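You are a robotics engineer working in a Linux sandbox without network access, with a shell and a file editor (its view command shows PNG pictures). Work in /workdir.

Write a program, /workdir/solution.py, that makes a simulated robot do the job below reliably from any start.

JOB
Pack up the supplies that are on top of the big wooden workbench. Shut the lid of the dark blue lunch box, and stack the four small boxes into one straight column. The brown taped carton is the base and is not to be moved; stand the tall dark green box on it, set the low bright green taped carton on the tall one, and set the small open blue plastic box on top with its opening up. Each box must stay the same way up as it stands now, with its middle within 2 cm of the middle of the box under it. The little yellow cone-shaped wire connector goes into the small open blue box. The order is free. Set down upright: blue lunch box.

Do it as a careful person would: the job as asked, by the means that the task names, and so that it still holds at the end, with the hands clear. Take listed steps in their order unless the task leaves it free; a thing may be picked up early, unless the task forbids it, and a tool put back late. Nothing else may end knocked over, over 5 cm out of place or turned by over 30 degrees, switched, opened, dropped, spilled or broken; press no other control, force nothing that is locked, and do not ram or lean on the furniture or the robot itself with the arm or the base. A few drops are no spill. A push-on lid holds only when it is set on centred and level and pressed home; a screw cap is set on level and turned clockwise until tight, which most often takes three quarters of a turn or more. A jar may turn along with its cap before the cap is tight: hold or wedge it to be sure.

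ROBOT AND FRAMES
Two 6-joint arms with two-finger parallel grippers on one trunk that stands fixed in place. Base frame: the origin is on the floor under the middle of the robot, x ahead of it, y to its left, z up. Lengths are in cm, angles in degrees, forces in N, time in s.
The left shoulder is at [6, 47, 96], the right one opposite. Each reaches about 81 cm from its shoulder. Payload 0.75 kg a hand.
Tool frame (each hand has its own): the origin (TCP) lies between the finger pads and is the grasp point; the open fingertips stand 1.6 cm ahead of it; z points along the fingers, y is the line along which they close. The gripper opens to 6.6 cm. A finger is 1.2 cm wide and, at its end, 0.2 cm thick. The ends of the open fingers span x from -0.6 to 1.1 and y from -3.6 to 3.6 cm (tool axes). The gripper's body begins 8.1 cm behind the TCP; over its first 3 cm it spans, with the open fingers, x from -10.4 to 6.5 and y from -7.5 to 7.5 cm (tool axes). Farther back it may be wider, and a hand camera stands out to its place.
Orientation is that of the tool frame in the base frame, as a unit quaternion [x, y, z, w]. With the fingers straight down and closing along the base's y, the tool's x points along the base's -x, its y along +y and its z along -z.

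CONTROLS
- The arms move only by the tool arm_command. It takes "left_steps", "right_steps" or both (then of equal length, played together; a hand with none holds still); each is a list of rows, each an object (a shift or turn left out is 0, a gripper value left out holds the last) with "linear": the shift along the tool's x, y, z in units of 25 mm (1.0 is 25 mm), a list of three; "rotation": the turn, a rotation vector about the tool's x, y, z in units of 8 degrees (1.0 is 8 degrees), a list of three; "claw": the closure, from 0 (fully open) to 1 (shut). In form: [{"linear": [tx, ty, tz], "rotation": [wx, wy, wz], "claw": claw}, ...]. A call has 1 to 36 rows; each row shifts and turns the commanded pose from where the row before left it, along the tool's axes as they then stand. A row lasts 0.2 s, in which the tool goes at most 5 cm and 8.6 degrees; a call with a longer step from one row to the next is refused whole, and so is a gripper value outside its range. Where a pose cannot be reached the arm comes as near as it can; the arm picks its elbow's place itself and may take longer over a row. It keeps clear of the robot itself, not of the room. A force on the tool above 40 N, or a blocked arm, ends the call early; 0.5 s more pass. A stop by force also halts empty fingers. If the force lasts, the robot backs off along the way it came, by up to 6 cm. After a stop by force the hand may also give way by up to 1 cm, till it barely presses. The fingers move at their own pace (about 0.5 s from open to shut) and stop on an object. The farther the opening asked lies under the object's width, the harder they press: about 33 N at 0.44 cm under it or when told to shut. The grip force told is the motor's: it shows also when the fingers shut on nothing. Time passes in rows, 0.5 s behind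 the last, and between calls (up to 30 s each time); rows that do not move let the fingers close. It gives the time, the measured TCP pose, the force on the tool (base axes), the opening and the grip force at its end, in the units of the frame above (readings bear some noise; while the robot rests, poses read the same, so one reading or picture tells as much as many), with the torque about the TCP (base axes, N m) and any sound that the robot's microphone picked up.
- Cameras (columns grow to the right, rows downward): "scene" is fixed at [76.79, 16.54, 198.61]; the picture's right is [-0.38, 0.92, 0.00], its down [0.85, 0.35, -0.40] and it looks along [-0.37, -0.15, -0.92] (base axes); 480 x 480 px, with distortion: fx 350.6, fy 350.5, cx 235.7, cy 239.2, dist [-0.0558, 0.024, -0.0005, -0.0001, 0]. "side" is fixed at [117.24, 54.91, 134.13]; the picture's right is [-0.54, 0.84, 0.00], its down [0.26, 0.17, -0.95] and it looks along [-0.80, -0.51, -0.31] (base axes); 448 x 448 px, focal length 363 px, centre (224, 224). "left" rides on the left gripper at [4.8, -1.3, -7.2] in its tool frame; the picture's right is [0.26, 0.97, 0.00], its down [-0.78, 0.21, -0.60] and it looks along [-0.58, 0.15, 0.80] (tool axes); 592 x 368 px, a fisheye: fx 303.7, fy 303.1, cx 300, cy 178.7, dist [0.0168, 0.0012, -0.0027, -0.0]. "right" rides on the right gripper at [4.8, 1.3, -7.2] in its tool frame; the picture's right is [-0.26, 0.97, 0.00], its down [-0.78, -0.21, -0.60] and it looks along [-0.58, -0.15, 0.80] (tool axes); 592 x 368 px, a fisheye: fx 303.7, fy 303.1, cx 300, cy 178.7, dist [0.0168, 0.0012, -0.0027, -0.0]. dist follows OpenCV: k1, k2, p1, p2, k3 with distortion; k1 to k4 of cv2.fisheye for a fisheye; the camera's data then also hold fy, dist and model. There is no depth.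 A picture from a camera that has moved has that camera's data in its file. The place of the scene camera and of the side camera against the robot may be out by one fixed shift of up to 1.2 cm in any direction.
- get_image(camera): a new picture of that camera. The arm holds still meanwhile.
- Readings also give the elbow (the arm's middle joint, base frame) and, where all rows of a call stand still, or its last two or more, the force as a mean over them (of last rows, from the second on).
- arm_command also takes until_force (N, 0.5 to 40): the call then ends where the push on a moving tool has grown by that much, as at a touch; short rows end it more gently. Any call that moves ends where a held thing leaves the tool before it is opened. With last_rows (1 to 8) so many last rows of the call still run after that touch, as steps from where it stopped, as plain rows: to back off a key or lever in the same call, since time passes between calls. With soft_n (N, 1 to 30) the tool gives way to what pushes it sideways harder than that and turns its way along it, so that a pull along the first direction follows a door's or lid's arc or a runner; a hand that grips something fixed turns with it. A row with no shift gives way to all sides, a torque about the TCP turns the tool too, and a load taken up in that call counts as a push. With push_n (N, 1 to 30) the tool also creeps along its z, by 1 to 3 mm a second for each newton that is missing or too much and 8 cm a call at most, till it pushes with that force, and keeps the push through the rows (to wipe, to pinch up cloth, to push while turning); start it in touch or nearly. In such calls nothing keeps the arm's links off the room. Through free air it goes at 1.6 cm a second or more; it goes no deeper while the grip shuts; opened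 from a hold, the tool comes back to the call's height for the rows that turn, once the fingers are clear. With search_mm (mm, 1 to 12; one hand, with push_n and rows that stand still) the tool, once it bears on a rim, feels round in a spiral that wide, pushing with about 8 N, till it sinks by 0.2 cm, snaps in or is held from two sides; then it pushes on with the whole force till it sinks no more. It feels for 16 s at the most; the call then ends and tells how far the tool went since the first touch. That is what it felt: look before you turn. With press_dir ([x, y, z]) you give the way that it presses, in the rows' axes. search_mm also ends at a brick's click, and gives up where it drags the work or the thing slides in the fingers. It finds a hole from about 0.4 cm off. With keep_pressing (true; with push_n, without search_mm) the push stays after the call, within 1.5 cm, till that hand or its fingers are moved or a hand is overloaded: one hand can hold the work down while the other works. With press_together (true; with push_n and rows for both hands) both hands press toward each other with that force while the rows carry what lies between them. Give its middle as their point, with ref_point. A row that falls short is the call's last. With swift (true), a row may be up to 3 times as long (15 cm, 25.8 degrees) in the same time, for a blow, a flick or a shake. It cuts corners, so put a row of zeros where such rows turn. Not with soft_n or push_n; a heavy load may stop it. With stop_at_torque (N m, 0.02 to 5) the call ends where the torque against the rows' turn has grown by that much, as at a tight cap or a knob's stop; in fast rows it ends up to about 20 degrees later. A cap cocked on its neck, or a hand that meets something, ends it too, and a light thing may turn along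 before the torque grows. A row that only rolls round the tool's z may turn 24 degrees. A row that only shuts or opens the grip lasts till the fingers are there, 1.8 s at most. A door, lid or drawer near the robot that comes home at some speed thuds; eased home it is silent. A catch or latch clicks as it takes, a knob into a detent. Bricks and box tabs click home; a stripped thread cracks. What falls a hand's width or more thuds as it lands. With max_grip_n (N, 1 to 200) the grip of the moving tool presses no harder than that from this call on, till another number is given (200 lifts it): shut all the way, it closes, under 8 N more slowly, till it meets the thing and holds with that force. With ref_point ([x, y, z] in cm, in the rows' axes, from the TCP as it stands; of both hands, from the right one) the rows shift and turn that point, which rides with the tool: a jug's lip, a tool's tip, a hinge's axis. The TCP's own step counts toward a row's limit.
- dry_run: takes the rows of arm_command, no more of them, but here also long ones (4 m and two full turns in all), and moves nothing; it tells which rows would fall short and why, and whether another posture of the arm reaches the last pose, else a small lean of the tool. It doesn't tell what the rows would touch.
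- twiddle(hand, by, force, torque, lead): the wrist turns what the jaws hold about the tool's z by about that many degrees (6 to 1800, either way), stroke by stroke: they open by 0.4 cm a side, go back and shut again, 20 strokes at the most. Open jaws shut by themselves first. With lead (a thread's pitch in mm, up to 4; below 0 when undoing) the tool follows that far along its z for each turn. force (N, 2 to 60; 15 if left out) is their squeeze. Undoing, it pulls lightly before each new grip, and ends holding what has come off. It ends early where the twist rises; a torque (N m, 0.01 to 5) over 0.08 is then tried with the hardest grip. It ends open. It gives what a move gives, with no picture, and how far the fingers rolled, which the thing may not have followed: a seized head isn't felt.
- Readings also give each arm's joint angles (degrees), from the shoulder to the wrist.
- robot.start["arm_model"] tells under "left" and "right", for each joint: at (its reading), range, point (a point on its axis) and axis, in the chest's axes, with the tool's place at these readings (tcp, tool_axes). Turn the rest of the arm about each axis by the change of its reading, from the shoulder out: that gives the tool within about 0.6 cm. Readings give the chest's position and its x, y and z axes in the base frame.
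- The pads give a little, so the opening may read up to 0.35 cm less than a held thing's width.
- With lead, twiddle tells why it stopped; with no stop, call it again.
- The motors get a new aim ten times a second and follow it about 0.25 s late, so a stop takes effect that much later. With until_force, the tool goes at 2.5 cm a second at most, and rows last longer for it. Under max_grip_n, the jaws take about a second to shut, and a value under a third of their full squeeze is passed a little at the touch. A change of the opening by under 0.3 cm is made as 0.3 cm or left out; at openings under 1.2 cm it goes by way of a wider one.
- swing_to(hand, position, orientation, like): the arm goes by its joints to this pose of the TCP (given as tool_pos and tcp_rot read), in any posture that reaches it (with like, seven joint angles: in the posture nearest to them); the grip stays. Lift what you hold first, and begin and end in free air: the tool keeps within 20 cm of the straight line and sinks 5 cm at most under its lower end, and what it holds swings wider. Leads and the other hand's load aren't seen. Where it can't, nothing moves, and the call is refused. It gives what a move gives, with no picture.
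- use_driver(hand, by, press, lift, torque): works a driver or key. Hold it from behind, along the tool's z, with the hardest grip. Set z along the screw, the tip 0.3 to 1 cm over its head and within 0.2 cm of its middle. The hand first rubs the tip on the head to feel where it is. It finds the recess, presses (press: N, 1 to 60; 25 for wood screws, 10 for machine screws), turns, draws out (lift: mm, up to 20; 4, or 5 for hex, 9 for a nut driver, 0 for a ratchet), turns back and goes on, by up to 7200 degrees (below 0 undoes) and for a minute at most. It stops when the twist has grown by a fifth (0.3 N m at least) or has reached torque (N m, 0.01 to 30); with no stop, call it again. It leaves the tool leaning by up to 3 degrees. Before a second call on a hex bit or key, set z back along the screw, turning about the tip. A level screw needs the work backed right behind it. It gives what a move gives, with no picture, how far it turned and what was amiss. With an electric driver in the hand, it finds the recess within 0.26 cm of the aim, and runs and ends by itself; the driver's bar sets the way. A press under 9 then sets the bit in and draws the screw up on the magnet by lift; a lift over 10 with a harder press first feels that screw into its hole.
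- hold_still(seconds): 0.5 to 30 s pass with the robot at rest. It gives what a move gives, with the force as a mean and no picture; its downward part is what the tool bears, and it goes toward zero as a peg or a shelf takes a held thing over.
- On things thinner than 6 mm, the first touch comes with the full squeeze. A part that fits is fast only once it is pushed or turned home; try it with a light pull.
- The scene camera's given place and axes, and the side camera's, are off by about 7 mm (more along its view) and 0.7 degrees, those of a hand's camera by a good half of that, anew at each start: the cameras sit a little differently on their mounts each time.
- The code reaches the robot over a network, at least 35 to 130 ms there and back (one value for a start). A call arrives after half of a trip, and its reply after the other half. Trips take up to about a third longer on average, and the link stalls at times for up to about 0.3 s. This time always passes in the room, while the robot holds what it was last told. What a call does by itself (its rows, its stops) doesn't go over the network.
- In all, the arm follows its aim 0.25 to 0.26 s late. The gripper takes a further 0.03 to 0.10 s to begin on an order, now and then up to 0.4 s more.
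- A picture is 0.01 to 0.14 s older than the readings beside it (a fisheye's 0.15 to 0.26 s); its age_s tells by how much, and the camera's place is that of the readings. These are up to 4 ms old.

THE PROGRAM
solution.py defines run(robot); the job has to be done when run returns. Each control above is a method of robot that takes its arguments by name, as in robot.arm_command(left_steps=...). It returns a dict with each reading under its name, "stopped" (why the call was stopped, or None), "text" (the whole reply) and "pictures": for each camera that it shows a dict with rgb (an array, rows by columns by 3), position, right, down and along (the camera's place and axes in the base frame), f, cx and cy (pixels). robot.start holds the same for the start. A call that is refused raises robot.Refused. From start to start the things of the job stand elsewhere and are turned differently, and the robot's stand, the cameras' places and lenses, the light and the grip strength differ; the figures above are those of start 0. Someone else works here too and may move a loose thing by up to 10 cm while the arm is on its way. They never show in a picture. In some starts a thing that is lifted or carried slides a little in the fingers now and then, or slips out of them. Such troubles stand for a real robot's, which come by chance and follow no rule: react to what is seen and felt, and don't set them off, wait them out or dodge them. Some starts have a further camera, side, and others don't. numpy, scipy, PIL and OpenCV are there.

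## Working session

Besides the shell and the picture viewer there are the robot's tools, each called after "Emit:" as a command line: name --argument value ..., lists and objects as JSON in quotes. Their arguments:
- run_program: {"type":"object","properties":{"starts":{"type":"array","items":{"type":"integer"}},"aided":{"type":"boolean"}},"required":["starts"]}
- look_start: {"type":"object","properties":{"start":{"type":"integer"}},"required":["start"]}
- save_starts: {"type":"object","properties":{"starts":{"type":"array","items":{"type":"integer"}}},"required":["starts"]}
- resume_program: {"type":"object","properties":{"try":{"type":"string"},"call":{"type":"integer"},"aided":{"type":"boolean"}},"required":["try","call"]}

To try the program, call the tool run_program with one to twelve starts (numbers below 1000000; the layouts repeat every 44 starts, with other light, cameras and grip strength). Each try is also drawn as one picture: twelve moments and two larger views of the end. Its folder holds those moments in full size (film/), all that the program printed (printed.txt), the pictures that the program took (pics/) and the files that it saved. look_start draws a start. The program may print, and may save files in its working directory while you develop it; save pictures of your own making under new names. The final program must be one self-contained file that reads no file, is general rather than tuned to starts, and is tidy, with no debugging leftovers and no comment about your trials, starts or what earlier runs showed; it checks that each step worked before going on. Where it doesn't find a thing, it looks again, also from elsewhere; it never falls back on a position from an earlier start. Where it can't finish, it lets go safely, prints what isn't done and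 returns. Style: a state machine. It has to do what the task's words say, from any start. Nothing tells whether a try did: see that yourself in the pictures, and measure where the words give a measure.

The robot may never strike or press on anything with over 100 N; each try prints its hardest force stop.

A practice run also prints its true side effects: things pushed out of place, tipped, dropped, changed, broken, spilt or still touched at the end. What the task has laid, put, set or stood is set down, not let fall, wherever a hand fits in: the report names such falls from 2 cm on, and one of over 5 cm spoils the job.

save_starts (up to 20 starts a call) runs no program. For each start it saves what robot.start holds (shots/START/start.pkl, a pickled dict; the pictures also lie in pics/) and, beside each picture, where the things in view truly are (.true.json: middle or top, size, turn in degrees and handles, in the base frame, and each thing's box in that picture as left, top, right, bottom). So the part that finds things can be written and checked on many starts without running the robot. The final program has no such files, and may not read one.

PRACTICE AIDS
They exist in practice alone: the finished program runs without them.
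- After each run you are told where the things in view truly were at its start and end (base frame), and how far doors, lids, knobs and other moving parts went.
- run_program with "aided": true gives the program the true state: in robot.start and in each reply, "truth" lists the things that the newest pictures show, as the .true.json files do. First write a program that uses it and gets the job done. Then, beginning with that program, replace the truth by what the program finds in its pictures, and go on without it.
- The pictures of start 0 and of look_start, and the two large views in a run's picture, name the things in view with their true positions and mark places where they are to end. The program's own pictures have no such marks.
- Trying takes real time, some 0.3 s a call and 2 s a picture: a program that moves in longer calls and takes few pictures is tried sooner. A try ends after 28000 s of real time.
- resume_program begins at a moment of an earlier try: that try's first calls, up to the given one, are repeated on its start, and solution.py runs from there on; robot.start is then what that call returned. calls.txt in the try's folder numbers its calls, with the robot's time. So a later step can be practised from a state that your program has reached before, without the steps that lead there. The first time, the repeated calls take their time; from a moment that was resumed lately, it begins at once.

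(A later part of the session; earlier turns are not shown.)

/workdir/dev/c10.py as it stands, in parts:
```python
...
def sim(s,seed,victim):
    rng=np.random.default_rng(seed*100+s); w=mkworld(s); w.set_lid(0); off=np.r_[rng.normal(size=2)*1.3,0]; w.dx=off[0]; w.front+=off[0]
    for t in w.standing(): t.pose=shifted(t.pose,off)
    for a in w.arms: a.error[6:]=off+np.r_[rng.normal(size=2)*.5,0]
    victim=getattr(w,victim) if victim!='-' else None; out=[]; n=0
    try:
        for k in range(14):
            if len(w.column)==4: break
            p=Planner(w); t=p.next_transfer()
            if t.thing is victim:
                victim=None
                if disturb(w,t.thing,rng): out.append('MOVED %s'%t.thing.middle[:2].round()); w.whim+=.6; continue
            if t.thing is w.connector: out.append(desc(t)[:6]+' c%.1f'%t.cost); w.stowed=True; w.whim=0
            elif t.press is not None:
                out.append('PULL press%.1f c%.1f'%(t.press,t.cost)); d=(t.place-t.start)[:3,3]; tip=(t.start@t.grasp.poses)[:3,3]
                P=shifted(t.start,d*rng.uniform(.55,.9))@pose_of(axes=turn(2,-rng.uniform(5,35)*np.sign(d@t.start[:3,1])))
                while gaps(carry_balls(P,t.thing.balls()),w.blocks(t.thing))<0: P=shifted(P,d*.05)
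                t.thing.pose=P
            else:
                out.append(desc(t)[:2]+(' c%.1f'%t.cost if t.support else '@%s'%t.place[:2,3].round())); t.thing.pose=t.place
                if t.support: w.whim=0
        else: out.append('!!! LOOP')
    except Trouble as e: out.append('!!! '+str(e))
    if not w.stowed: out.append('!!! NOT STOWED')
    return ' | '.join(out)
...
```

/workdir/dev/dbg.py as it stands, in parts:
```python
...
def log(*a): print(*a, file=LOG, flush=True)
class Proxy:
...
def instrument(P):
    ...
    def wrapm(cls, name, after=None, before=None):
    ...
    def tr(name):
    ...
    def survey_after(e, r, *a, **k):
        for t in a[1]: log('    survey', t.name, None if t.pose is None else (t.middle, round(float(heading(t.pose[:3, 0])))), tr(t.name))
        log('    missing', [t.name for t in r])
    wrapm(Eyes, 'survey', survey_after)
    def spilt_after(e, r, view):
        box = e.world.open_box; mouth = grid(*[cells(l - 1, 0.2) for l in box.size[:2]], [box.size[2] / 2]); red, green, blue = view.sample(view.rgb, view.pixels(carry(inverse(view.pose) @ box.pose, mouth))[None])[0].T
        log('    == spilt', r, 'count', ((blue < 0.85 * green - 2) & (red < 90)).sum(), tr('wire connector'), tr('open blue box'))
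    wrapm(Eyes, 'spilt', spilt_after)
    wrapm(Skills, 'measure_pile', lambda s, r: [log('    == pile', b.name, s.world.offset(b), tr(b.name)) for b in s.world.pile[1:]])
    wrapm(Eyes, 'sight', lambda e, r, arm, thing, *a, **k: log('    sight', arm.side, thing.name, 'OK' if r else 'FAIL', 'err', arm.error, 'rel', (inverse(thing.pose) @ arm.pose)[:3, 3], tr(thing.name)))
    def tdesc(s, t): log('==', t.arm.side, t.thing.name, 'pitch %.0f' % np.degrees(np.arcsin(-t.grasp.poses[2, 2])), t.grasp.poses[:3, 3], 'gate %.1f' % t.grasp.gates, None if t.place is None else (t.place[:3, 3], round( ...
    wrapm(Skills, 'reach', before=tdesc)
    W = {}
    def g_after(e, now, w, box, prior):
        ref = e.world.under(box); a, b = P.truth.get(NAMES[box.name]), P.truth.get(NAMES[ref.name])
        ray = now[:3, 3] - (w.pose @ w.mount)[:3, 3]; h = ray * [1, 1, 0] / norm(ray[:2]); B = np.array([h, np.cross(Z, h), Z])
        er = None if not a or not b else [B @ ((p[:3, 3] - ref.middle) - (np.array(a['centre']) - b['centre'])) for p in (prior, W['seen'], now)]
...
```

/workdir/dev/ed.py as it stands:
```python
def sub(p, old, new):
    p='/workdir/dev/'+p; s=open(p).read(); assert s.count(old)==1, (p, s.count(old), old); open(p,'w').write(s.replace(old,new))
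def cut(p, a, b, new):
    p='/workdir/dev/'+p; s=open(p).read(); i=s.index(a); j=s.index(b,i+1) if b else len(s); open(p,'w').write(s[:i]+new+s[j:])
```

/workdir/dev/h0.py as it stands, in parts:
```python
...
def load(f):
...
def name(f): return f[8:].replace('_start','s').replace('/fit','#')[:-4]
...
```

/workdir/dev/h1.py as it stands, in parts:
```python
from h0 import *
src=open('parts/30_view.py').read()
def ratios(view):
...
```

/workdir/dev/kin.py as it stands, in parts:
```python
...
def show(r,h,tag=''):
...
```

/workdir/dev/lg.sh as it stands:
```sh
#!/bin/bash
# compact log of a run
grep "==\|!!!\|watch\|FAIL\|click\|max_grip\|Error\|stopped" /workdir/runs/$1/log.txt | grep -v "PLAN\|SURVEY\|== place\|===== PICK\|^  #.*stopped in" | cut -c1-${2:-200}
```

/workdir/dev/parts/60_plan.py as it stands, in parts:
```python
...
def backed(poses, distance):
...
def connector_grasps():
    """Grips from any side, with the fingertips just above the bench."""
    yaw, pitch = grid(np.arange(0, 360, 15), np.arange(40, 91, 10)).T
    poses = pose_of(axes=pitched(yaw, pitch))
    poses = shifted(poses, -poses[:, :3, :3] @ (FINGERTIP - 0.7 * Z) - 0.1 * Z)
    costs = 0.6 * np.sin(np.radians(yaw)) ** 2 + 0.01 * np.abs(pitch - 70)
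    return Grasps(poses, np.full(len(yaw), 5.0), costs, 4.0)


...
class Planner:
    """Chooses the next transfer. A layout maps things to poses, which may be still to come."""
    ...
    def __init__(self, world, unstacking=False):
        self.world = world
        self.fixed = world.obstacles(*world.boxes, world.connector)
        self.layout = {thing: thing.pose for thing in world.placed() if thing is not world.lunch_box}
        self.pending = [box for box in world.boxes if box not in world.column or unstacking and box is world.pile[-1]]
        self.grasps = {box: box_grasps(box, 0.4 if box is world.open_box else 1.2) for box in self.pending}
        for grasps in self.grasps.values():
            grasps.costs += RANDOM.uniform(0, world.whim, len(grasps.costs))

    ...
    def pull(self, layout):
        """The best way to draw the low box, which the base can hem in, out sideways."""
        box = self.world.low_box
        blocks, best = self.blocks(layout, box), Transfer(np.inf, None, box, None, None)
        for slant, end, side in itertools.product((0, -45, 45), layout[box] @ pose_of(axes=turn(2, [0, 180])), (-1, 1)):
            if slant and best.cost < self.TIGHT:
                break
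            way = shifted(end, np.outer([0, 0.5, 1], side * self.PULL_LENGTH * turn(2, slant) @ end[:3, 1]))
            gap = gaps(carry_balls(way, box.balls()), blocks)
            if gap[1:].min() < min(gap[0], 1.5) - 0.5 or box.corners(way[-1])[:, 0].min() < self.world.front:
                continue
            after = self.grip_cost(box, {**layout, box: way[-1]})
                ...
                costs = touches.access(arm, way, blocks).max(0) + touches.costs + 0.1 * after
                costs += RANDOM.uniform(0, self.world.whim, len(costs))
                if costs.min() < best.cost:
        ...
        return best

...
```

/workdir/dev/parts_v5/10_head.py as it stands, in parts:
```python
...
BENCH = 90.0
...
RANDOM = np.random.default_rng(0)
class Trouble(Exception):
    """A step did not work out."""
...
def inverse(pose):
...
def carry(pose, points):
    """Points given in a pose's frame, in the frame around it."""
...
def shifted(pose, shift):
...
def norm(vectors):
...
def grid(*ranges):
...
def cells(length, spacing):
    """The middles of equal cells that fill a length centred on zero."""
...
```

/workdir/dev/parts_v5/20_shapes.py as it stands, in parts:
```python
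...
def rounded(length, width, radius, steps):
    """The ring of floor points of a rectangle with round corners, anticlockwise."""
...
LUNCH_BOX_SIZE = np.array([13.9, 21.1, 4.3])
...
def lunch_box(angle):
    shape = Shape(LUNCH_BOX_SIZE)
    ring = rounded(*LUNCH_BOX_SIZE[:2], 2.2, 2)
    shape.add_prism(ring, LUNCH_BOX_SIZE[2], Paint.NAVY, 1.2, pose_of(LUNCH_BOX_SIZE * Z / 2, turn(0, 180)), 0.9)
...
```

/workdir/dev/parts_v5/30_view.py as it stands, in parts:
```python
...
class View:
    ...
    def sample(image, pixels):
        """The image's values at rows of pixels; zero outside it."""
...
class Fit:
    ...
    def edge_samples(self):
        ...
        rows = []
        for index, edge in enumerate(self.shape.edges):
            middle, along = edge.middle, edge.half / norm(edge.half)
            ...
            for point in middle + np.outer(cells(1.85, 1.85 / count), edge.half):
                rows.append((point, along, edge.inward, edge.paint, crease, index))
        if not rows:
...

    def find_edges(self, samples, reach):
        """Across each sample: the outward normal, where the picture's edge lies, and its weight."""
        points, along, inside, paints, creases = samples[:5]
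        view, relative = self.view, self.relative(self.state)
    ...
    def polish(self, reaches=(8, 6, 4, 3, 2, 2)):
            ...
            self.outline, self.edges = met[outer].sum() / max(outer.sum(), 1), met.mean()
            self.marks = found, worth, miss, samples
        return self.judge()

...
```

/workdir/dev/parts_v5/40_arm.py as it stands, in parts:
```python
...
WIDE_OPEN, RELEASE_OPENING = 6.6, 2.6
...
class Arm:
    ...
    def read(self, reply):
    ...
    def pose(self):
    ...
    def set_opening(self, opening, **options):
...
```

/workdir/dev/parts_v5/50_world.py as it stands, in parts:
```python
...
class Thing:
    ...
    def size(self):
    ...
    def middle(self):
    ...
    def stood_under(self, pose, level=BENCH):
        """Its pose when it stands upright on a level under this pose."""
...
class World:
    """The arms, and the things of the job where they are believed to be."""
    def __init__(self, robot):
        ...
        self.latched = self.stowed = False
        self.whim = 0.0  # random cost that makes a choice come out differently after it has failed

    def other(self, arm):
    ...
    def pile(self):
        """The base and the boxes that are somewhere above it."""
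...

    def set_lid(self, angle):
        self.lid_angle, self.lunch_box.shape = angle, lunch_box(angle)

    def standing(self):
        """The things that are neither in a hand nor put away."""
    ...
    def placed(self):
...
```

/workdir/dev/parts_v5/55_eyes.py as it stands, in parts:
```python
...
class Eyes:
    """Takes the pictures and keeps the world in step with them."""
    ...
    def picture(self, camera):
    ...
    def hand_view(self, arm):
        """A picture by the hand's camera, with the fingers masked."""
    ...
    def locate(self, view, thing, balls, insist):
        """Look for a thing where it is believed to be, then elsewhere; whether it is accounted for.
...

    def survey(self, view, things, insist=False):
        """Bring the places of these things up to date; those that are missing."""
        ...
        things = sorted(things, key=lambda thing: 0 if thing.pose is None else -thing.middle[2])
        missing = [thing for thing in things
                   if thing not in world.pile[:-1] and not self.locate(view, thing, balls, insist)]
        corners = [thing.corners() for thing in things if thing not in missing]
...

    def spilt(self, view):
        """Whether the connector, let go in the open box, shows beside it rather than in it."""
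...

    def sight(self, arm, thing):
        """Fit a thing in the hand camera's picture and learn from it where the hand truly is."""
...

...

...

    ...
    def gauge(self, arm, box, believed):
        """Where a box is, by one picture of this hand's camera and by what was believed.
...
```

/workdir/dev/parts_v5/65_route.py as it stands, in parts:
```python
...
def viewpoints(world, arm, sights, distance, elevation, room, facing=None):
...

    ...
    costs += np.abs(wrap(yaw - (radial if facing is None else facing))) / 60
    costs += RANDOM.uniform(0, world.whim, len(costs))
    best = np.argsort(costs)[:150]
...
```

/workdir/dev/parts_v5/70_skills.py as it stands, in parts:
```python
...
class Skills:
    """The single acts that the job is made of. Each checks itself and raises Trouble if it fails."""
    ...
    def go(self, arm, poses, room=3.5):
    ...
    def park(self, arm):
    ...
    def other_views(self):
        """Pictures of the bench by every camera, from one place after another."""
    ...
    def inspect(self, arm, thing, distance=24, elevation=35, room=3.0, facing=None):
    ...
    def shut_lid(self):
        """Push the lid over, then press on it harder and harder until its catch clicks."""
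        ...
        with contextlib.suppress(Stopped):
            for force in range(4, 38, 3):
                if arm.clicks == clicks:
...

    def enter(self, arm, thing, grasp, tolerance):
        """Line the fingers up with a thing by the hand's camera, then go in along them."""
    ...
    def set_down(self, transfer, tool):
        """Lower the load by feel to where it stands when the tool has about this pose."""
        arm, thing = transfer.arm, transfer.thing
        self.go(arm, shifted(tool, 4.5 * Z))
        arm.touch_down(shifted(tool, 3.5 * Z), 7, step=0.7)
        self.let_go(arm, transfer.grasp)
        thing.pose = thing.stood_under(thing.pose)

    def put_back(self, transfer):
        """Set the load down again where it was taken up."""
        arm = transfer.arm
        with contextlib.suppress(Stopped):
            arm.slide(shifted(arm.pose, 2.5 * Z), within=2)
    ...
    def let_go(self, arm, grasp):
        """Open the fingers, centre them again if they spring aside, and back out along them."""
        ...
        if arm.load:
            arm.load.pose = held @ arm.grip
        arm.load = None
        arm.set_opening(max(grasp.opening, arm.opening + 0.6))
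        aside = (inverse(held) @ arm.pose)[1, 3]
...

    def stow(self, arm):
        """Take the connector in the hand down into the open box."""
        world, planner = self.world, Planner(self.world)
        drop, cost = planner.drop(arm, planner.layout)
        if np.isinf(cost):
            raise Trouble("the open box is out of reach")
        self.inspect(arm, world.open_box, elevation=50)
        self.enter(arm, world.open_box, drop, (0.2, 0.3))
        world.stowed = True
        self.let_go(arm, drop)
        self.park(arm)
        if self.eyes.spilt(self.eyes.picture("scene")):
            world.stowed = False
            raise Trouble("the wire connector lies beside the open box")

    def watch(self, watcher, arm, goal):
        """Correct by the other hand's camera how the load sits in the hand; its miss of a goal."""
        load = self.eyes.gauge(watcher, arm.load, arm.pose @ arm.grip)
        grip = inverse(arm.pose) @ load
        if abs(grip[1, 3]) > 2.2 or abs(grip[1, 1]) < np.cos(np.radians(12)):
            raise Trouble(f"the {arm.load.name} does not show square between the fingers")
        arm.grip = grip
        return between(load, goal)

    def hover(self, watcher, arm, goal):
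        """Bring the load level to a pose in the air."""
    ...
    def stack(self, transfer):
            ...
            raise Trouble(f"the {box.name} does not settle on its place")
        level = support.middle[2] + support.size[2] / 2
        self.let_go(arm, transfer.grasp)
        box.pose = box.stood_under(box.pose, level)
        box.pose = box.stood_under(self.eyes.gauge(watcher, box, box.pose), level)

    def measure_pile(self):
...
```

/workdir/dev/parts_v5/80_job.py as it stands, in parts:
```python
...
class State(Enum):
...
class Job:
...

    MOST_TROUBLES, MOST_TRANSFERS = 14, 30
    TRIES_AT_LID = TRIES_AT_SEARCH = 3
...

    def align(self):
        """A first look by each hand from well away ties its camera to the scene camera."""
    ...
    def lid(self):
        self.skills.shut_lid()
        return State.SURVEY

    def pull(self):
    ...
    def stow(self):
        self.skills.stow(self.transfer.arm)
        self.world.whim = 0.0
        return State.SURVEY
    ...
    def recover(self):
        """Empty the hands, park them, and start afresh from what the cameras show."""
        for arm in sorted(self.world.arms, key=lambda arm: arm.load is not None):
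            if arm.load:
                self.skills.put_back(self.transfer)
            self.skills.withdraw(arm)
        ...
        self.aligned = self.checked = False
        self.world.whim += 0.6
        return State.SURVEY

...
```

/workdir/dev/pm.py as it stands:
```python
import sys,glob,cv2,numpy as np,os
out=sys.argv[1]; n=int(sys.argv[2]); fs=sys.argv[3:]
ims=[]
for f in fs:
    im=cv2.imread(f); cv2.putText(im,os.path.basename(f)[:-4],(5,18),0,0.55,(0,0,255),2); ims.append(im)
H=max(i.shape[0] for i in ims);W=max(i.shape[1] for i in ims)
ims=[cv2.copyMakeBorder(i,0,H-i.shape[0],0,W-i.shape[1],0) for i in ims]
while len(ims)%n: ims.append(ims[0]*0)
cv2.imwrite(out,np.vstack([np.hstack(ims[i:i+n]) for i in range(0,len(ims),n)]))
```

```bash
cd /workdir/dev; python3 - <<'E'
from ed import *
sub('parts/20_shapes.py','ring = rounded(*LUNCH_BOX_SIZE[:2], 2.2, 2)','ring = rounded(*LUNCH_BOX_SIZE[:2] + 0.4, 2.2, 2)')
# view leftovers
sub('parts/30_view.py',"        for index, edge in enumerate(self.shape.edges):","        for edge in self.shape.edges:")
sub('parts/30_view.py',"edge.paint, crease, index))","edge.paint, crease))")
sub('parts/30_view.py',"creases = samples[:5]","creases = samples")
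sub('parts/30_view.py',"            self.marks = found, worth, miss, samples\n","")
cut('parts/55_eyes.py','    def spilt(self, view):','    def sight(self, arm, thing):','''    def holds_connector(self, view):
        """Whether yellow shows through the open box's mouth, in its blue shade."""
        box = self.world.open_box
        mouth = grid(*[cells(length - 1, 0.2) for length in box.size[:2]], [box.size[2] / 2])
        pixels = view.pixels(carry(inverse(view.pose) @ box.pose, mouth))
        _, green, blue = view.sample(view.rgb, pixels[None])[0].T
        return (blue < 0.85 * green - 2).sum() > 3

''')
cut('parts/70_skills.py','    def stow(self, arm):','    def watch(self','''    def stow(self, arm):
        """Take the connector in the hand down into the open box."""
        box, planner = self.world.open_box, Planner(self.world)
        drop, cost = planner.drop(arm, planner.layout)
        if np.isinf(cost):
            raise Trouble("the open box is out of reach")
        self.go(arm, backed(box.pose @ drop.poses, drop.gates + 3))
        if not self.eyes.sight(arm, box):
            self.inspect(arm, box, elevation=50)
        self.enter(arm, box, drop, (0.2, 0.3))
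        self.let_go(arm, drop)
        if not self.peek():
            raise Trouble("the wire connector does not show in the open box")

    def peek(self):
        """Look down into the open box; whether the connector is in it."""
        world, box = self.world, self.world.open_box
        arm = min(world.arms, key=lambda arm: norm(box.middle - arm.shoulder))
        world.connector.pose = None
        arm.set_opening(WIDE_OPEN)
        self.inspect(arm, box, distance=22, elevation=75)
        world.stowed = self.eyes.holds_connector(self.eyes.hand_view(arm))
        return world.stowed

''')
sub('parts/60_plan.py','costs = 0.6 * np.sin(np.radians(yaw)) ** 2 + 0.01 * np.abs(pitch - 70)','''on_wings = np.sin(np.radians(yaw)) ** 2
    costs = 0.4 * on_wings + 1.5 * on_wings ** 3 + 0.01 * np.abs(pitch - 70)''')
E
grep -n "spilt" -r dbg.py parts; grep -n "stood_under" parts/*.py
```

```text
dbg.py:65:    def spilt_after(e, r, view):
dbg.py:67:        log('    == spilt', r, 'count', ((blue < 0.85 * green - 2) & (red < 90)).sum(), tr('wire connector'), tr('open blue box'))
dbg.py:68:    wrapm(Eyes, 'spilt', spilt_after)
parts/40_arm.py:235:            lost.pose = lost.stood_under(self.pose @ self.grip)
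parts/50_world.py:24:    def stood_under(self, pose, level=BENCH):
parts/70_skills.py:138:            transfer.start = thing.stood_under(arm.pose @ arm.grip)
parts/70_skills.py:148:        thing.pose = thing.stood_under(thing.pose)
parts/70_skills.py:237:        box.pose = box.stood_under(box.pose, level)
parts/70_skills.py:238:        box.pose = box.stood_under(self.eyes.gauge(watcher, box, box.pose), level)
```

```bash
cd /workdir/dev; python3 - <<'E'
from ed import *
sub('parts/40_arm.py','lost.pose = lost.stood_under(self.pose @ self.grip)','lost.pose = self.pose @ self.grip')
sub('parts/50_world.py','''    def set_lid(self, angle):''','''    def settle(self, thing):
        """Believe a thing that has left the fingers to stand upright on what is under it."""
        top = [box for box in self.pile if box is not thing][-1]
        x, y, z = thing.middle - top.middle
        on_top = thing in self.boxes and z > top.size[2] / 2 and np.hypot(x, y) < 3.5
        thing.pose = thing.stood_under(thing.pose, top.middle[2] + top.size[2] / 2 if on_top else BENCH)

    def set_lid(self, angle):''')
sub('parts/55_eyes.py','def survey(self, view, things, insist=False):','def survey(self, view, things, insist_on=()):')
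sub('parts/55_eyes.py','''        missing = [thing for thing in things
                   if thing not in world.pile[:-1] and not self.locate(view, thing, balls, insist)]''','''        missing = [thing for thing in things if thing not in world.pile[:-1]
                   and not self.locate(view, thing, balls, thing in insist_on)]''')
sub('parts/70_skills.py','''        if not self.peek():''','''        if not self.peek(arm):''')
sub('parts/70_skills.py','''    def peek(self):''','''    def peek(self, arm):''')
sub('parts/70_skills.py','''        arm = min(world.arms, key=lambda arm: norm(box.middle - arm.shoulder))
        world.connector.pose = None
''','''        world.connector.pose = None
''')
sub('parts/70_skills.py','''        self.let_go(arm, transfer.grasp)
        thing.pose = thing.stood_under(thing.pose)
''','''        self.let_go(arm, transfer.grasp)
''')
sub('parts/70_skills.py','''        arm, thing = transfer.arm, transfer.thing
        self.go(arm, shifted(tool, 4.5 * Z))''','''        arm = transfer.arm
        self.go(arm, shifted(tool, 4.5 * Z))''')
sub('parts/70_skills.py','''            arm.load.pose = held @ arm.grip
        arm.load = None
''','''            thing, arm.load = arm.load, None
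            thing.pose = held @ arm.grip
            self.world.settle(thing)
''')
sub('parts/70_skills.py','''        level = support.middle[2] + support.size[2] / 2
        self.let_go(arm, transfer.grasp)
        box.pose = box.stood_under(box.pose, level)
        box.pose = box.stood_under(self.eyes.gauge(watcher, box, box.pose), level)
''','''        self.let_go(arm, transfer.grasp)
        box.pose = self.eyes.gauge(watcher, box, box.pose)
        world.settle(box)
''')
cut('parts/80_job.py','    MOST_TROUBLES, MOST_TRANSFERS','    def align(self):','''    MOST_TROUBLES, MOST_IN_A_ROW, MOST_TRANSFERS = 16, 7, 30
    TRIES_AT_LID = TRIES_AT_SEARCH = 3

    def __init__(self, robot):
        self.world = World(robot)
        self.eyes = Eyes(robot, self.world)
        self.skills = Skills(self.world, self.eyes)
        self.failures = (Trouble, robot.Refused)
        self.troubles = Counter()
        self.transfer, self.transfers = None, 0
        self.missing, self.given_up = [], []
        self.aligned = self.checked = False

    def run(self):
        state = State.SURVEY
        while state is not State.DONE:
            try:
                state = getattr(self, state.name.lower())()
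            except self.failures as trouble:
                print(f"{state.name}: {trouble}")
                self.troubles[state] += 1
                self.world.setbacks += 1
                hopeless = (sum(self.troubles.values()) >= self.MOST_TROUBLES
                            or self.world.setbacks >= self.MOST_IN_A_ROW
                            or self.troubles[State.SEARCH] >= self.TRIES_AT_SEARCH)
                state = State.FINISH if hopeless else State.RECOVER

    @property
    def handled(self):
        return self.transfer and self.transfer.thing

    def survey(self):
        for arm in sorted(self.world.arms, key=lambda arm: -arm.pose[0, 3]):
            self.skills.park(arm)
        self.missing = self.eyes.survey(self.eyes.picture("scene"), self.world.standing(), [self.handled])
        return State.SEARCH if set(self.missing) - set(self.given_up) else State.PLAN

    def search(self):
        """Look for what is missing from elsewhere. The boxes are stacked even without the connector."""
        connector = self.world.connector
        if self.missing == [self.handled] == [connector] and self.skills.peek(self.transfer.arm):
            return State.SURVEY
        for view in self.skills.other_views():
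            self.missing = self.eyes.survey(view, self.missing, insist_on=self.missing)
            if not self.missing:
                return State.PLAN
        if self.missing != [connector]:
            raise Trouble(f"the {self.missing[0].name} is not to be found")
        connector.pose, self.given_up = None, [connector]
        return State.PLAN

''')
s=open('parts/80_job.py').read().replace('self.world.whim = 0.0','self.world.setbacks = 0').replace('''        self.world.whim += 0.6
''','').replace('''        self.skills.shut_lid()
''','''        self.skills.shut_lid()
        self.world.setbacks = 0
''').replace('''        """Empty the hands, park them, and start afresh from what the cameras show."""
''','''        """Empty the hands, park them, and start afresh from what the cameras show."""
        if self.handled in self.world.placed():
            self.world.settle(self.handled)
''')
open('parts/80_job.py','w').write(s)
sub('parts/50_world.py','''        self.whim = 0.0  # random cost that makes a choice come out differently after it has failed
''','''        self.setbacks = 0

    def whims(self, count):
        """Random costs that make a choice come out differently after it has failed."""
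        return RANDOM.uniform(0, 0.6 * self.setbacks, count)
''')
sub('parts/60_plan.py','RANDOM.uniform(0, world.whim, len(grasps.costs))','world.whims(len(grasps.costs))')
sub('parts/60_plan.py','RANDOM.uniform(0, self.world.whim, len(costs))','self.world.whims(len(costs))')
sub('parts/65_route.py','RANDOM.uniform(0, world.whim, len(costs))','world.whims(len(costs))')
cut('dbg.py','    def spilt_after','    wrapm(Skills, \'measure_pile\'','''    def spilt_after(e, r, view):
        box = e.world.open_box; mouth = grid(*[cells(l - 1, 0.2) for l in box.size[:2]], [box.size[2] / 2]); red, green, blue = view.sample(view.rgb, view.pixels(carry(inverse(view.pose) @ box.pose, mouth))[None])[0].T
        log('    == holds', r, 'count', (blue < 0.85 * green - 2).sum(), 'ray', box.middle - view.pose[:3, 3], tr('wire connector'), tr('open blue box'))
        cv2.imwrite('peek%03d.png' % P.n, view.rgb.astype(np.uint8)[..., ::-1])
    wrapm(Eyes, 'holds_connector', spilt_after)
''')
s=open('c10.py').read().replace('w.whim+=.6','w.setbacks+=1').replace('w.whim=0','w.setbacks=0'); open('c10.py','w').write(s)
E
grep -n "whim\b" parts/*.py; sed -n '/def other_views/,/yield view/p' parts/70_skills.py; ./mk.sh
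```

```text
    def other_views(self):
        """Pictures of the bench by every camera, from one place after another."""
        for camera in ("scene", "side"):
            if camera in self.eyes.robot.start["pictures"]:
                yield self.eyes.picture(camera)
        for inward, arm in itertools.product((40, 0, 70), self.world.arms):
            way = turn(2, -inward * arm.outward) @ X
            with contextlib.suppress(Trouble):
                arm.set_opening(WIDE_OPEN)
                self.go(arm, pose_of(arm.shoulder + 36 * way + 26 * Z, pitched(heading(way), 75)), 7)
                view = self.eyes.hand_view(arm)
                self.park(arm)
                yield view
2254 ../solution.py
```

```bash
cd /workdir/dev; python3 - <<'E'
from ed import *
sub('parts/70_skills.py','''        world.stowed = self.eyes.holds_connector(self.eyes.hand_view(arm))
''','''        world.stowed = self.eyes.holds_connector(self.eyes.hand_view(arm))
        self.park(arm)
''')
E
./mk.sh
```

```text
2255 ../solution.py
```

Emit:
run_program --starts '[2,1,12,14]' --aided true

```text
start 2: the program ran to its end; ended at 508 s after 259 calls; force stops 0; side effects: none; picture: runs/033_start2/film.png
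truly, at the start (base frame, cm): lunch box lid middle [42.8, -39.0, 101.0], turned to 105.0 degrees (shut 0.0, open 105.0); screw box middle [64.0, -22.9, 97.5], turned 0.0 degrees; box of cabinet screws middle [50.0, 2.3, 93.0], turned -33.0 degrees; box of brads middle [61.4, 16.5, 92.0], turned 0.0 degrees; wall box middle [64.9, 39.6, 93.5], turned 0.0 degrees; wire connector middle [62.4, 31.1, 91.2], turned -78.0 degrees
truly, at the end (base frame, cm): lunch box lid middle [54.3, -39.0, 96.7], turned to -0.0 degrees (shut 0.0, open 105.0); screw box middle [49.8, 2.2, 103.5], turned 11.0 degrees; box of cabinet screws middle [50.0, 2.3, 93.0], turned -33.0 degrees; box of brads middle [50.0, 2.3, 113.0], turned -18.0 degrees; wall box middle [49.9, 2.4, 118.5], turned -25.0 degrees; wire connector middle [50.0, 2.2, 116.6], turned -131.0 degrees; lunch box middle [54.0, -39.0, 92.2], turned 90.0 degrees
truly, parts that move: lunch box lid turns from 0 (shut) to 105 (open) degrees: 105 at the start, -0 to 105 on the way, -0 at the end; hanging cleat first screw slides from 0 (shut) to 18 (open) mm: 0 at the start, 0 to 0 on the way, 0 at the end; hanging cleat second screw slides from 0 (shut) to 18 (open) mm: 0 at the start, 0 to 0 on the way, 0 at the end; heat gun switch turns from 0 (shut) to 50 (open) degrees: -0 at the start, -0 to -0 on the way, -0 at the end
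The job is done.

start 1: the program ran to its end; ended at 511 s after 274 calls; force stops 1, the hardest at 40 N; side effects: none; picture: runs/033_start1/film.png
truly, at the start (base frame, cm): lunch box lid middle [42.8, -39.0, 101.0], turned to 105.0 degrees (shut 0.0, open 105.0); screw box middle [64.2, -8.0, 97.5], turned 0.0 degrees; box of cabinet screws middle [51.0, 1.8, 93.0], turned 46.0 degrees; box of brads middle [50.3, 21.8, 92.0], turned 0.0 degrees; wall box middle [55.3, 29.2, 93.5], turned 0.0 degrees; wire connector middle [65.2, 20.6, 91.2], turned 71.0 degrees
truly, at the end (base frame, cm): lunch box lid middle [54.0, -39.0, 96.7], turned to -0.0 degrees (shut 0.0, open 105.0); screw box middle [50.9, 1.4, 103.5], turned 61.0 degrees; box of cabinet screws middle [51.0, 1.8, 93.0], turned 46.0 degrees; box of brads middle [50.8, 1.5, 112.9], turned -74.0 degrees; wall box middle [50.7, 1.8, 118.4], turned -59.0 degrees; wire connector middle [51.1, 0.8, 115.9], turned -108.0 degrees; lunch box middle [53.7, -39.0, 92.2], turned 90.0 degrees
truly, parts that move: lunch box lid turns from 0 (shut) to 105 (open) degrees: 105 at the start, -0 to 105 on the way, -0 at the end; hanging cleat first screw slides from 0 (shut) to 18 (open) mm: 0 at the start, 0 to 0 on the way, 0 at the end; hanging cleat second screw slides from 0 (shut) to 18 (open) mm: 0 at the start, 0 to 0 on the way, 0 at the end; voltage pen power button slides from 0 (shut) to 3 (open) mm: -0 at the start, -0 to -0 on the way, -0 at the end; heat gun switch turns from 0 (shut) to 50 (open) degrees: -0 at the start, -0 to -0 on the way, -0 at the end
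The job is done.

start 12: the program ran to its end; ended at 475 s after 264 calls; force stops 0; side effects: none; picture: runs/033_start12/film.png
truly, at the start (base frame, cm): lunch box lid middle [47.8, -34.0, 101.0], turned to 105.0 degrees (shut 0.0, open 105.0); screw box middle [71.5, -13.7, 97.5], turned 0.0 degrees; box of cabinet screws middle [61.6, 0.8, 93.0], turned -29.0 degrees; box of brads middle [53.2, 15.8, 92.0], turned 0.0 degrees; wall box middle [63.9, 38.4, 93.5], turned 0.0 degrees; wire connector middle [58.2, 23.8, 91.2], turned -174.0 degrees; lunch box middle [59.0, -34.0, 92.1], turned 90.0 degrees
truly, at the end (base frame, cm): lunch box lid middle [59.1, -34.0, 96.7], turned to -0.0 degrees (shut 0.0, open 105.0); screw box middle [61.5, 0.7, 103.5], turned 30.0 degrees; box of cabinet screws middle [61.6, 0.8, 93.0], turned -29.0 degrees; box of brads middle [61.7, 1.2, 113.0], turned -37.0 degrees; wall box middle [61.6, 1.3, 118.5], turned -38.0 degrees; wire connector middle [64.5, -0.1, 116.0], turned 79.0 degrees
truly, parts that move: lunch box lid turns from 0 (shut) to 105 (open) degrees: 105 at the start, -0 to 105 on the way, -0 at the end; hanging cleat first screw slides from 0 (shut) to 18 (open) mm: 0 at the start, 0 to 0 on the way, 0 at the end; hanging cleat second screw slides from 0 (shut) to 18 (open) mm: 0 at the start, 0 to 0 on the way, 0 at the end; heat gun switch turns from 0 (shut) to 50 (open) degrees: -0 at the start, -0 to -0 on the way, -0 at the end
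The job is done.

start 14: the program ran to its end; ended at 650 s after 334 calls; force stops 1, the hardest at 40 N; side effects: none; picture: runs/033_start14/film.png
truly, at the start (base frame, cm): lunch box lid middle [42.8, -39.0, 101.0], turned to 105.0 degrees (shut 0.0, open 105.0); screw box middle [49.1, -2.3, 97.5], turned 0.0 degrees; box of cabinet screws middle [62.4, -1.9, 93.0], turned 23.0 degrees; box of brads middle [48.3, 12.5, 92.0], turned 0.0 degrees; wall box middle [55.1, 34.1, 93.5], turned 0.0 degrees; wire connector middle [62.1, 24.7, 91.2], turned 43.0 degrees
truly, at the end (base frame, cm): lunch box lid middle [54.1, -39.0, 96.7], turned to -0.0 degrees (shut 0.0, open 105.0); screw box middle [62.3, -2.1, 103.5], turned 30.0 degrees; box of cabinet screws middle [62.4, -1.9, 93.0], turned 23.0 degrees; box of brads middle [62.0, -2.3, 113.0], turned -142.0 degrees; wall box middle [61.7, -2.5, 118.5], turned -142.0 degrees; wire connector middle [60.6, -4.1, 116.0], turned 132.0 degrees; lunch box middle [53.8, -39.0, 92.2], turned 90.0 degrees
truly, parts that move: lunch box lid turns from 0 (shut) to 105 (open) degrees: 105 at the start, -0 to 105 on the way, -0 at the end; hanging cleat first screw slides from 0 (shut) to 18 (open) mm: 0 at the start, 0 to 0 on the way, 0 at the end; heat gun switch turns from 0 (shut) to 50 (open) degrees: -0 at the start, -0 to -0 on the way, -0 at the end
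The job is done.
```

```bash
cd /workdir/dev; grep -H "== holds" ../runs/033*/log.txt | cut -c1-220; python3 pm.py a.png 2 ../runs/033*/peek*.png; for s in 1 14; do ./lg.sh 033_start$s 170 | grep -v watch; done
```

```text
../runs/033_start1/log.txt:    == holds True count 55 ray [  8.56  -2.   -20.36] truth [56.0, 28.8, 91.0] yaw -44.0 tilt 97 truth [55.3, 29.2, 93.5] yaw 0.0 tilt 0
../runs/033_start12/log.txt:    == holds True count 56 ray [ 13.93  -1.26 -17.46] truth [66.9, 39.4, 91.0] yaw 116.0 tilt 97 truth [63.8, 38.5, 93.5] yaw 0.0 tilt 0
../runs/033_start14/log.txt:    == holds True count 49 ray [  8.7   -1.38 -20.44] truth [57.0, 34.5, 91.0] yaw -87.0 tilt 97 truth [55.1, 34.1, 93.5] yaw 0.0 tilt 0
../runs/033_start2/log.txt:    == holds True count 13 ray [  5.98  -0.76 -21.39] truth [49.3, 34.3, 91.6] yaw -165.0 tilt 0 truth [49.3, 34.6, 93.5] yaw -59.0 tilt 0
===== ALIGN cpu 5
===== LID cpu 7
  #19 t42 r 2 [ 30.92 -51.31 121.88] q [-10 -25  85   0 100   0] F [7 0 7] w 0.04 0.0 {'max_grip_n': 10}  
    == touched at -0.6 above goal (3.5,)
  #35 t76 r swing_to [ 58.58 -39.29  99.15] q [10 26 68 -5 73  5] F [6 0 4] w 0.04 0.0  stopped (right hand): the force on the tool passed its limit at 40 N (the readings
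!!!! the right arm stopped: stopped (right hand): the force on the tool passed its limit at 40 N (the readings are from after the stop); the commanded pose is now the mea
== right tall dark green box pitch 12 [-0.   0.   3.5] gate 8.0 (array([ 49.36,   2.44, 103.5 ]), 61) brown carton
  #59 t129 r 2 [ 64.51  -7.42 101.48] q [ 45  47  55 -87  44  91] F [-11  -9   2] w 5.85 22.6 {'max_grip_n': 25}  
===== STACK cpu 27
    == touched at -0.0 above goal ()
== left bright green carton pitch 28 [-2.4  0.   0.9] gate 6.2 (array([ 49.48,   2.3 , 113.  ]), -75) tall dark green box
  #115 t239 l 2 [47.88 22.6  92.58] q [ 45  15 120 -96  39 127] F [-7  8  4] w 4.91 17.1 {'max_grip_n': 20}  
===== STACK cpu 42
    == touched at 0.1 above goal ()
== left wire connector pitch 40 [-0.35  0.35  0.71] gate 5.0 None None
  #154 t325 l 2 [64.64 20.84 91.42] q [ 35  47  57 -48  57  82] F [-13   8   2] w 1.33 8.0 {'max_grip_n': 10}  
===== STOW cpu 57
    == holds True count 55 ray [  8.56  -2.   -20.36] truth [56.0, 28.8, 91.0] yaw -44.0 tilt 97 truth [55.3, 29.2, 93.5] yaw 0.0 tilt 0
== left open blue box pitch 24 [-1.28  0.    0.7 ] gate 7.6 (array([ 49.37,   2.22, 118.5 ]), -59) bright green carton
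  #213 t415 l 2 [54.   30.78 94.12] q [ 30  14 121  62 -34 -41] F [-9  4  2] w 5.66 12.6 {'max_grip_n': 15}  
===== STACK cpu 62
    == touched at 0.1 above goal ()
===== CHECK cpu 69
    == pile tall dark green box [-0.13 -0.31  0.  ] truth [50.9, 1.4, 103.5] yaw 61.0 tilt 0
    == pile bright green carton [-0.08  0.11  0.  ] truth [50.8, 1.5, 112.9] yaw -74.0 tilt 0
    == pile open blue box [-0.07  0.3   0.  ] truth [50.7, 1.8, 118.4] yaw -59.0 tilt 0
===== FINISH cpu 76
===== ALIGN cpu 5
===== LID cpu 6
  #20 t40 r 2 [ 30.72 -51.47 121.88] q [-10 -26  85   0 100   0] F [ 4 -1  4] w 0.0 25.7 {'max_grip_n': 10}  
    == touched at 0.2 above goal (3.5,)
  #32 t70 r swing_to [ 59.12 -38.52  99.11] q [11 27 66 -5 73 11] F [18  3 24] w 0.0 25.6   ['heard: click']
== left wire connector pitch 70 [-0.03  0.    0.85] gate 5.0 None None
  #50 t127 l 2 [62.04 24.4  91.99] q [ 25  40  58 -11  62  29] F [11 -6  8] w 1.38 7.5 {'max_grip_n': 10}  
===== STOW cpu 35
    == holds True count 49 ray [  8.7   -1.38 -20.44] truth [57.0, 34.5, 91.0] yaw -87.0 tilt 97 truth [55.1, 34.1, 93.5] yaw 0.0 tilt 0
== right tall dark green box pitch 12 [-2.23  0.    3.5 ] gate 5.7 (array([ 63.34,  -3.4 , 103.5 ]), 30) brown carton
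  #98 t205 r 2 [ 47.08  -1.54 102.32] q [ 65  35  78 -92  62 112] F [ -7 -14   3] w 5.81 21.4 {'max_grip_n': 25}  
===== STACK cpu 41
    == touched at -0.1 above goal ()
== left bright green carton pitch 32 [-0.   0.   0.9] gate 7.3 (array([47.21, -3.  , 92.  ]), -90) None
  #128 t285 l 2 [48.23 11.52 93.34] q [ 54  25  99 -79  43 110] F [-5  6  4] w 4.89 17.3 {'max_grip_n': 20}  
===== SET_ASIDE cpu 54
    == touched at -3.5 above goal (7,)
== right bright green carton pitch 28 [-3.6  0.   0.9] gate 4.9 (array([ 63.13,  -3.32, 113.  ]), 38) tall dark green box
  #169 t362 r 2 [45.63 -4.02 92.35] q [  32   35   85   74   53 -106] F [-17 -10   2] w 4.89 17.5 {'max_grip_n': 20}  
===== STACK cpu 57
  #206 t409 r swing_to [ 59.46  -3.6  114.07] q [40 37 39 -4 45  2] F [-18 -15 -14] w 4.89 17.5  stopped (right hand): the force on the tool passed its limit at 40 N (the
!!!! the right arm stopped: stopped (right hand): the force on the tool passed its limit at 40 N (the readings are from after the stop); the commanded pose is now the mea
    == touched at -0.2 above goal ()
== left open blue box pitch 28 [-0.   0.   0.7] gate 9.2 (array([47.21,  6.  , 93.5 ]), -90) None
  #239 t467 l 2 [54.99 33.25 94.38] q [  22   12  121 -125   22  137] F [-9  3  3] w 5.64 12.9 {'max_grip_n': 15}  
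===== SET_ASIDE cpu 73
    == touched at -3.6 above goal (7,)
== right open blue box pitch 12 [-3.85  0.    2.  ] gate 4.6 (array([ 62.84,  -3.24, 118.5 ]), 38) bright green carton
  #272 t538 r 2 [45.59  4.35 94.83] q [  38   44   73   92   53 -114] F [-12 -12   4] w 5.64 13.0 {'max_grip_n': 15}  
===== STACK cpu 76
    == touched at -0.3 above goal ()
===== CHECK cpu 83
    == pile tall dark green box [-0.09 -0.1   0.  ] truth [62.3, -2.1, 103.5] yaw 30.0 tilt 0
    == pile bright green carton [-0.37 -0.22  0.  ] truth [62.0, -2.3, 113.0] yaw -142.0 tilt 0
    == pile open blue box [-0.18 -0.32  0.  ] truth [61.7, -2.5, 118.5] yaw -142.0 tilt 0
===== FINISH cpu 99
```

View /workdir/dev/a.png

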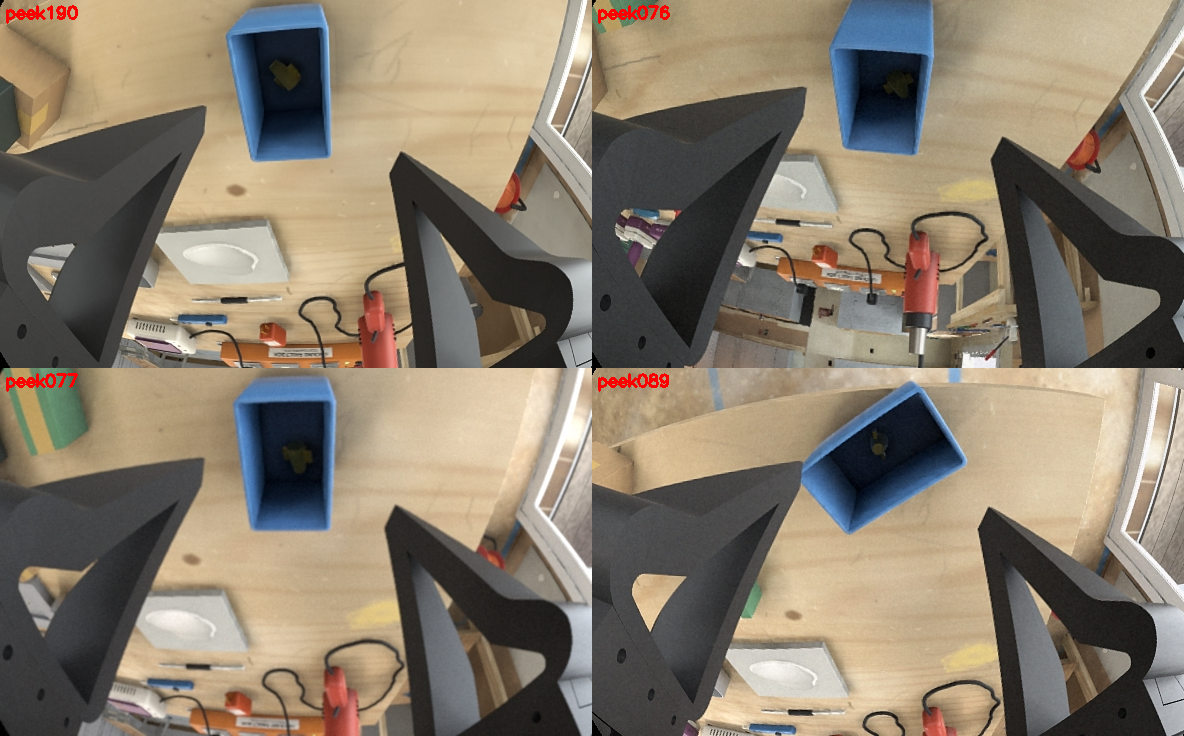

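```bash
cd /workdir/runs; sed -n '/===== LID/,/===== SURVEY/p' 033_start1/log.txt | cut -c1-330; grep -H "heard: click" 0[23]*/log.txt | cut -c1-150
```

```text
===== LID cpu 7
  #19 t42 r 2 [ 30.92 -51.31 121.88] q [-10 -25  85   0 100   0] F [7 0 7] w 0.04 0.0 {'max_grip_n': 10}  
  #20 t48 r 29 [ 37.45 -39.3  104.83] q [ 28 -34 140 -48  33  54] F [-1  3  8] w 0.04 0.1   
    follow miss [-0.06 -0.08 -0.08  0.05 -0.04 -0.06] dq [-0.12 -0.16  0.27 -0.11 -0.17  0.14] moved [ 38.6  -8.7  54.1 -48.9 -67.5  54. ]
  #21 pic scene
    survey lunch box (array([ 52.  , -38.74,  92.15]), 0) truth [54.0, -39.0, 92.1] yaw 90.0 tilt 0
    missing []
  #22 t58 r 36 [ 51.35 -39.38 105.76] q [ 13   1  94 -10  57  10] F [-15  -3  -8] w 0.04 0.0   
  #23 t62 r 20 [ 58.69 -39.41 102.38] q [10 26 62 -4 78  4] F [-25  -4 -10] w 0.04 0.1   
    follow miss [-0.1  -0.01  0.11  0.04 -0.15  0.3 ] dq [-0.03 -0.38  0.43  0.1  -0.22 -0.32] moved [-18.4  60.2 -78.1  43.9  45.8 -48.9]
  #24 t65 r 10 [ 58.76 -39.5  100.03] q [10 26 66 -5 75  5] F [4 2 7] w 0.04 0.1   
    follow miss [-0.02 -0.11  0.15 -0.15 -0.08 -0.01] dq [-0.06 -0.13 -0.06 -0.15  0.14 -0.05] moved [ 0.   0.6  3.8 -0.1 -3.9  0.5]
  #25 t67 r 6 [ 58.85 -39.22  99.63] q [10 26 66 -5 74  5] F [ 9  1 10] w 0.04 0.5   
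    follow miss [ 0.07  0.17  0.15  0.11 -0.09 -0.12] dq [ 0.16  0.14 -0.5   0.03  0.27  0.28] moved [ 0.1  0.1  0.8  0.1 -0.9  0.1]
  #26 t69 r 9 [ 58.76 -39.23  99.65] q [10 26 67 -5 73  5] F [25  6  7] w 0.0 0.0   
    follow miss [-0.02  0.16  0.58  0.03 -0.83  0.54] dq [ 0.17 -0.69  0.15 -0.02 -0.31 -0.36] moved [-0.2 -0.1  1.2 -0.  -1.  -0.2]
    == touched at -0.6 above goal (3.5,)
  #27 t70 r swing_to [ 58.75 -39.24  99.65] q [10 26 67 -5 73  5] F [3 0 7] w 0.0 0.1   
  #28 t71 r swing_to [ 58.78 -39.24  99.6 ] q [10 26 67 -5 72  5] F [ 7  0 11] w 0.0 0.2   
  #29 t72 r swing_to [ 58.7  -39.28  99.56] q [10 26 67 -5 73  5] F [-10  -2   6] w 0.0 0.0   
  #30 t72 r swing_to [ 58.7  -39.29  99.55] q [10 26 67 -5 73  5] F [-4 -1 10] w 0.0 0.1   
  #31 t73 r swing_to [ 58.67 -39.29  99.52] q [10 26 67 -5 73  5] F [-2 -1 12] w 0.0 0.1   
  #32 t74 r swing_to [ 58.67 -39.28  99.54] q [10 26 67 -5 73  5] F [ 2 -1 16] w 0.0 0.0   
  #33 t75 r swing_to [ 58.66 -39.28  99.52] q [10 26 67 -5 73  5] F [19  4 27] w 0.0 0.1   
  #34 t76 r swing_to [ 58.66 -39.28  99.49] q [10 26 68 -5 73  5] F [14  0 26] w 0.0 0.1   
  #35 t76 r swing_to [ 58.58 -39.29  99.15] q [10 26 68 -5 73  5] F [6 0 4] w 0.04 0.0  stopped (right hand): the force on the tool passed its limit at 40 N (the readings are from after the stop); the commanded pose is now the measured one ['heard: click', 'stopped (right hand): the force on the tool passed its limit at 40 N (th
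!!!! the right arm stopped: stopped (right hand): the force on the tool passed its limit at 40 N (the readings are from after the stop); the commanded pose is now the measured one
  #36 t77 r swing_to [ 58.46 -39.27  99.22] q [10 26 68 -5 73  5] F [-7 -1 -5] w 0.04 0.1   
  #37 t80 r 10 [ 58.68 -39.46 102.32] q [10 26 62 -4 79  4] F [-22  -4  -8] w 0.04 0.0   
    follow miss [-0.11 -0.06  0.05 -0.01  0.13  0.36] dq [-0.09 -0.19  0.19  0.13  0.11 -0.46] moved [-0.1  0.3 -6.4  0.1  6.  -0.3]
===== SURVEY cpu 9
023_start20/log.txt:  #32 t68 r 5 [ 56.74 -39.14  98.99] q [ 9 23 73  0 72  7] F [-7  0  1] w 0.02 0.2   ['heard: click']
023_start36/log.txt:  #27 t60 r 8 [ 57.12 -38.58  99.42] q [12 21 76 -7 67 11] F [10  3 17] w 0.07 0.1   ['heard: click']
023_start41/log.txt:  #37 t80 r 5 [ 60.42 -33.14  99.44] q [16 25 72 -7 59 19] F [ 6  1 27] w 0.0 10.4   ['heard: click']
023_start5/log.txt:  #26 t61 r 6 [ 61.5  -34.07  99.39] q [15 26 70 -5 59 18] F [ 5  2 10] w 0.0 25.9   ['heard: click']
029_start11/log.txt:  #30 t71 r 5 [ 62.17 -32.99  99.51] q [17 28 67 -9 59 19] F [12  3 22] w 0.0 14.3   ['heard: click']
029_start19/log.txt:  #28 t68 r 5 [ 56.88 -49.67  99.15] q [-3 20 77  1 68 -4] F [ 2  0 17] w 0.02 0.0   ['heard: click']
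029_start29/log.txt:  #36 t75 r 5 [ 56.72 -28.34  99.3 ] q [19 26 68  3 70 -3] F [10  1 21] w 0.02 0.1   ['heard: click']
029_start4/log.txt:  #40 t78 r 5 [ 55.98 -39.64  99.13] q [10 20 78 -4 68  8] F [10  2 24] w 0.0 13.0   ['heard: click']
029_start49/log.txt:  #42 t77 r 5 [ 61.05 -33.91  99.33] q [16 25 72 -7 57 19] F [ 6  0 15] w 0.0 0.6   ['heard: click']
029_start85/log.txt:  #27 t68 r 5 [ 61.27 -32.91  99.49] q [16 27 68 -6 60 18] F [17  4 22] w 0.05 0.0   ['heard: click']
031_start1/log.txt:  #34 t79 r 5 [ 56.78 -39.52  99.13] q [10 22 75 -4 69  5] F [15  1 29] w 0.04 0.0   ['heard: click']
031_start11/log.txt:  #30 t70 r 5 [ 62.08 -32.95  99.51] q [16 28 67 -8 59 18] F [-2 -1 14] w 0.0 14.2   ['heard: click']
031_start12/log.txt:  #93 t200 r 5 [ 61.66 -33.74  99.15] q [16 28 67 -9 62 16] F [17  4 31] w 0.0 2.0   ['heard: click']
031_start13/log.txt:  #41 t80 r 5 [ 57.07 -33.69  99.22] q [15 24 71  0 70  2] F [12  3 20] w 0.0 12.9   ['heard: click']
031_start2/log.txt:  #33 t68 r 7 [ 57.   -38.86  99.1 ] q [ 9 22 74  0 70 12] F [ 6  3 13] w 0.0 0.2   ['heard: click']
031_start6/log.txt:  #33 t69 r 5 [ 55.44 -48.13  99.09] q [-1 18 81 -2 67  3] F [ 0  0 -1] w 0.0 0.1  stopped in row 4 (right hand): the force on the 
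031_start8/log.txt:  #31 t71 r 5 [ 57.12 -34.16  99.4 ] q [16 24 71 -7 70 16] F [-12  -4  -1] w 0.03 0.8   ['heard: click']
031_start9/log.txt:  #37 t82 r 5 [ 55.62 -38.25  99.37] q [11 17 82 -2 63 11] F [11  3 27] w 0.0 25.6   ['heard: click']
033_start1/log.txt:  #35 t76 r swing_to [ 58.58 -39.29  99.15] q [10 26 68 -5 73  5] F [6 0 4] w 0.04 0.0  stopped (right hand): the force on the tool
033_start12/log.txt:  #29 t66 r swing_to [ 63.71 -33.71  99.15] q [ 17  26  73 -15  48  20] F [20  6 29] w 0.0 9.2   ['heard: click']
033_start14/log.txt:  #32 t70 r swing_to [ 59.12 -38.52  99.11] q [11 27 66 -5 73 11] F [18  3 24] w 0.0 25.6   ['heard: click']
033_start2/log.txt:  #34 t72 r swing_to [ 58.76 -39.16  99.14] q [ 9 26 67  0 73 12] F [-4  0  5] w 0.0 0.0   ['heard: click']
```

```bash
cd /workdir/dev; python3 - <<'E'
from ed import *
sub('parts/70_skills.py','for force in range(4, 38, 3):','for force in range(4, 50, 3 + 6 * world.setbacks):')
sub('parts/55_eyes.py','''        _, green, blue = view.sample(view.rgb, pixels[None])[0].T
        return (blue < 0.85 * green - 2).sum() > 3''','''        _, green, blue = view.sample(view.rgb * view.open[..., None], pixels[None])[0].T
        return (blue < 0.9 * green - 1).sum() > 3''')
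sub('dbg.py',"(blue < 0.85 * green - 2).sum(), 'ray'","(blue < 0.9 * green - 1).sum(), 'ray'")
E
./mk.sh
```

```text
2255 ../solution.py
```

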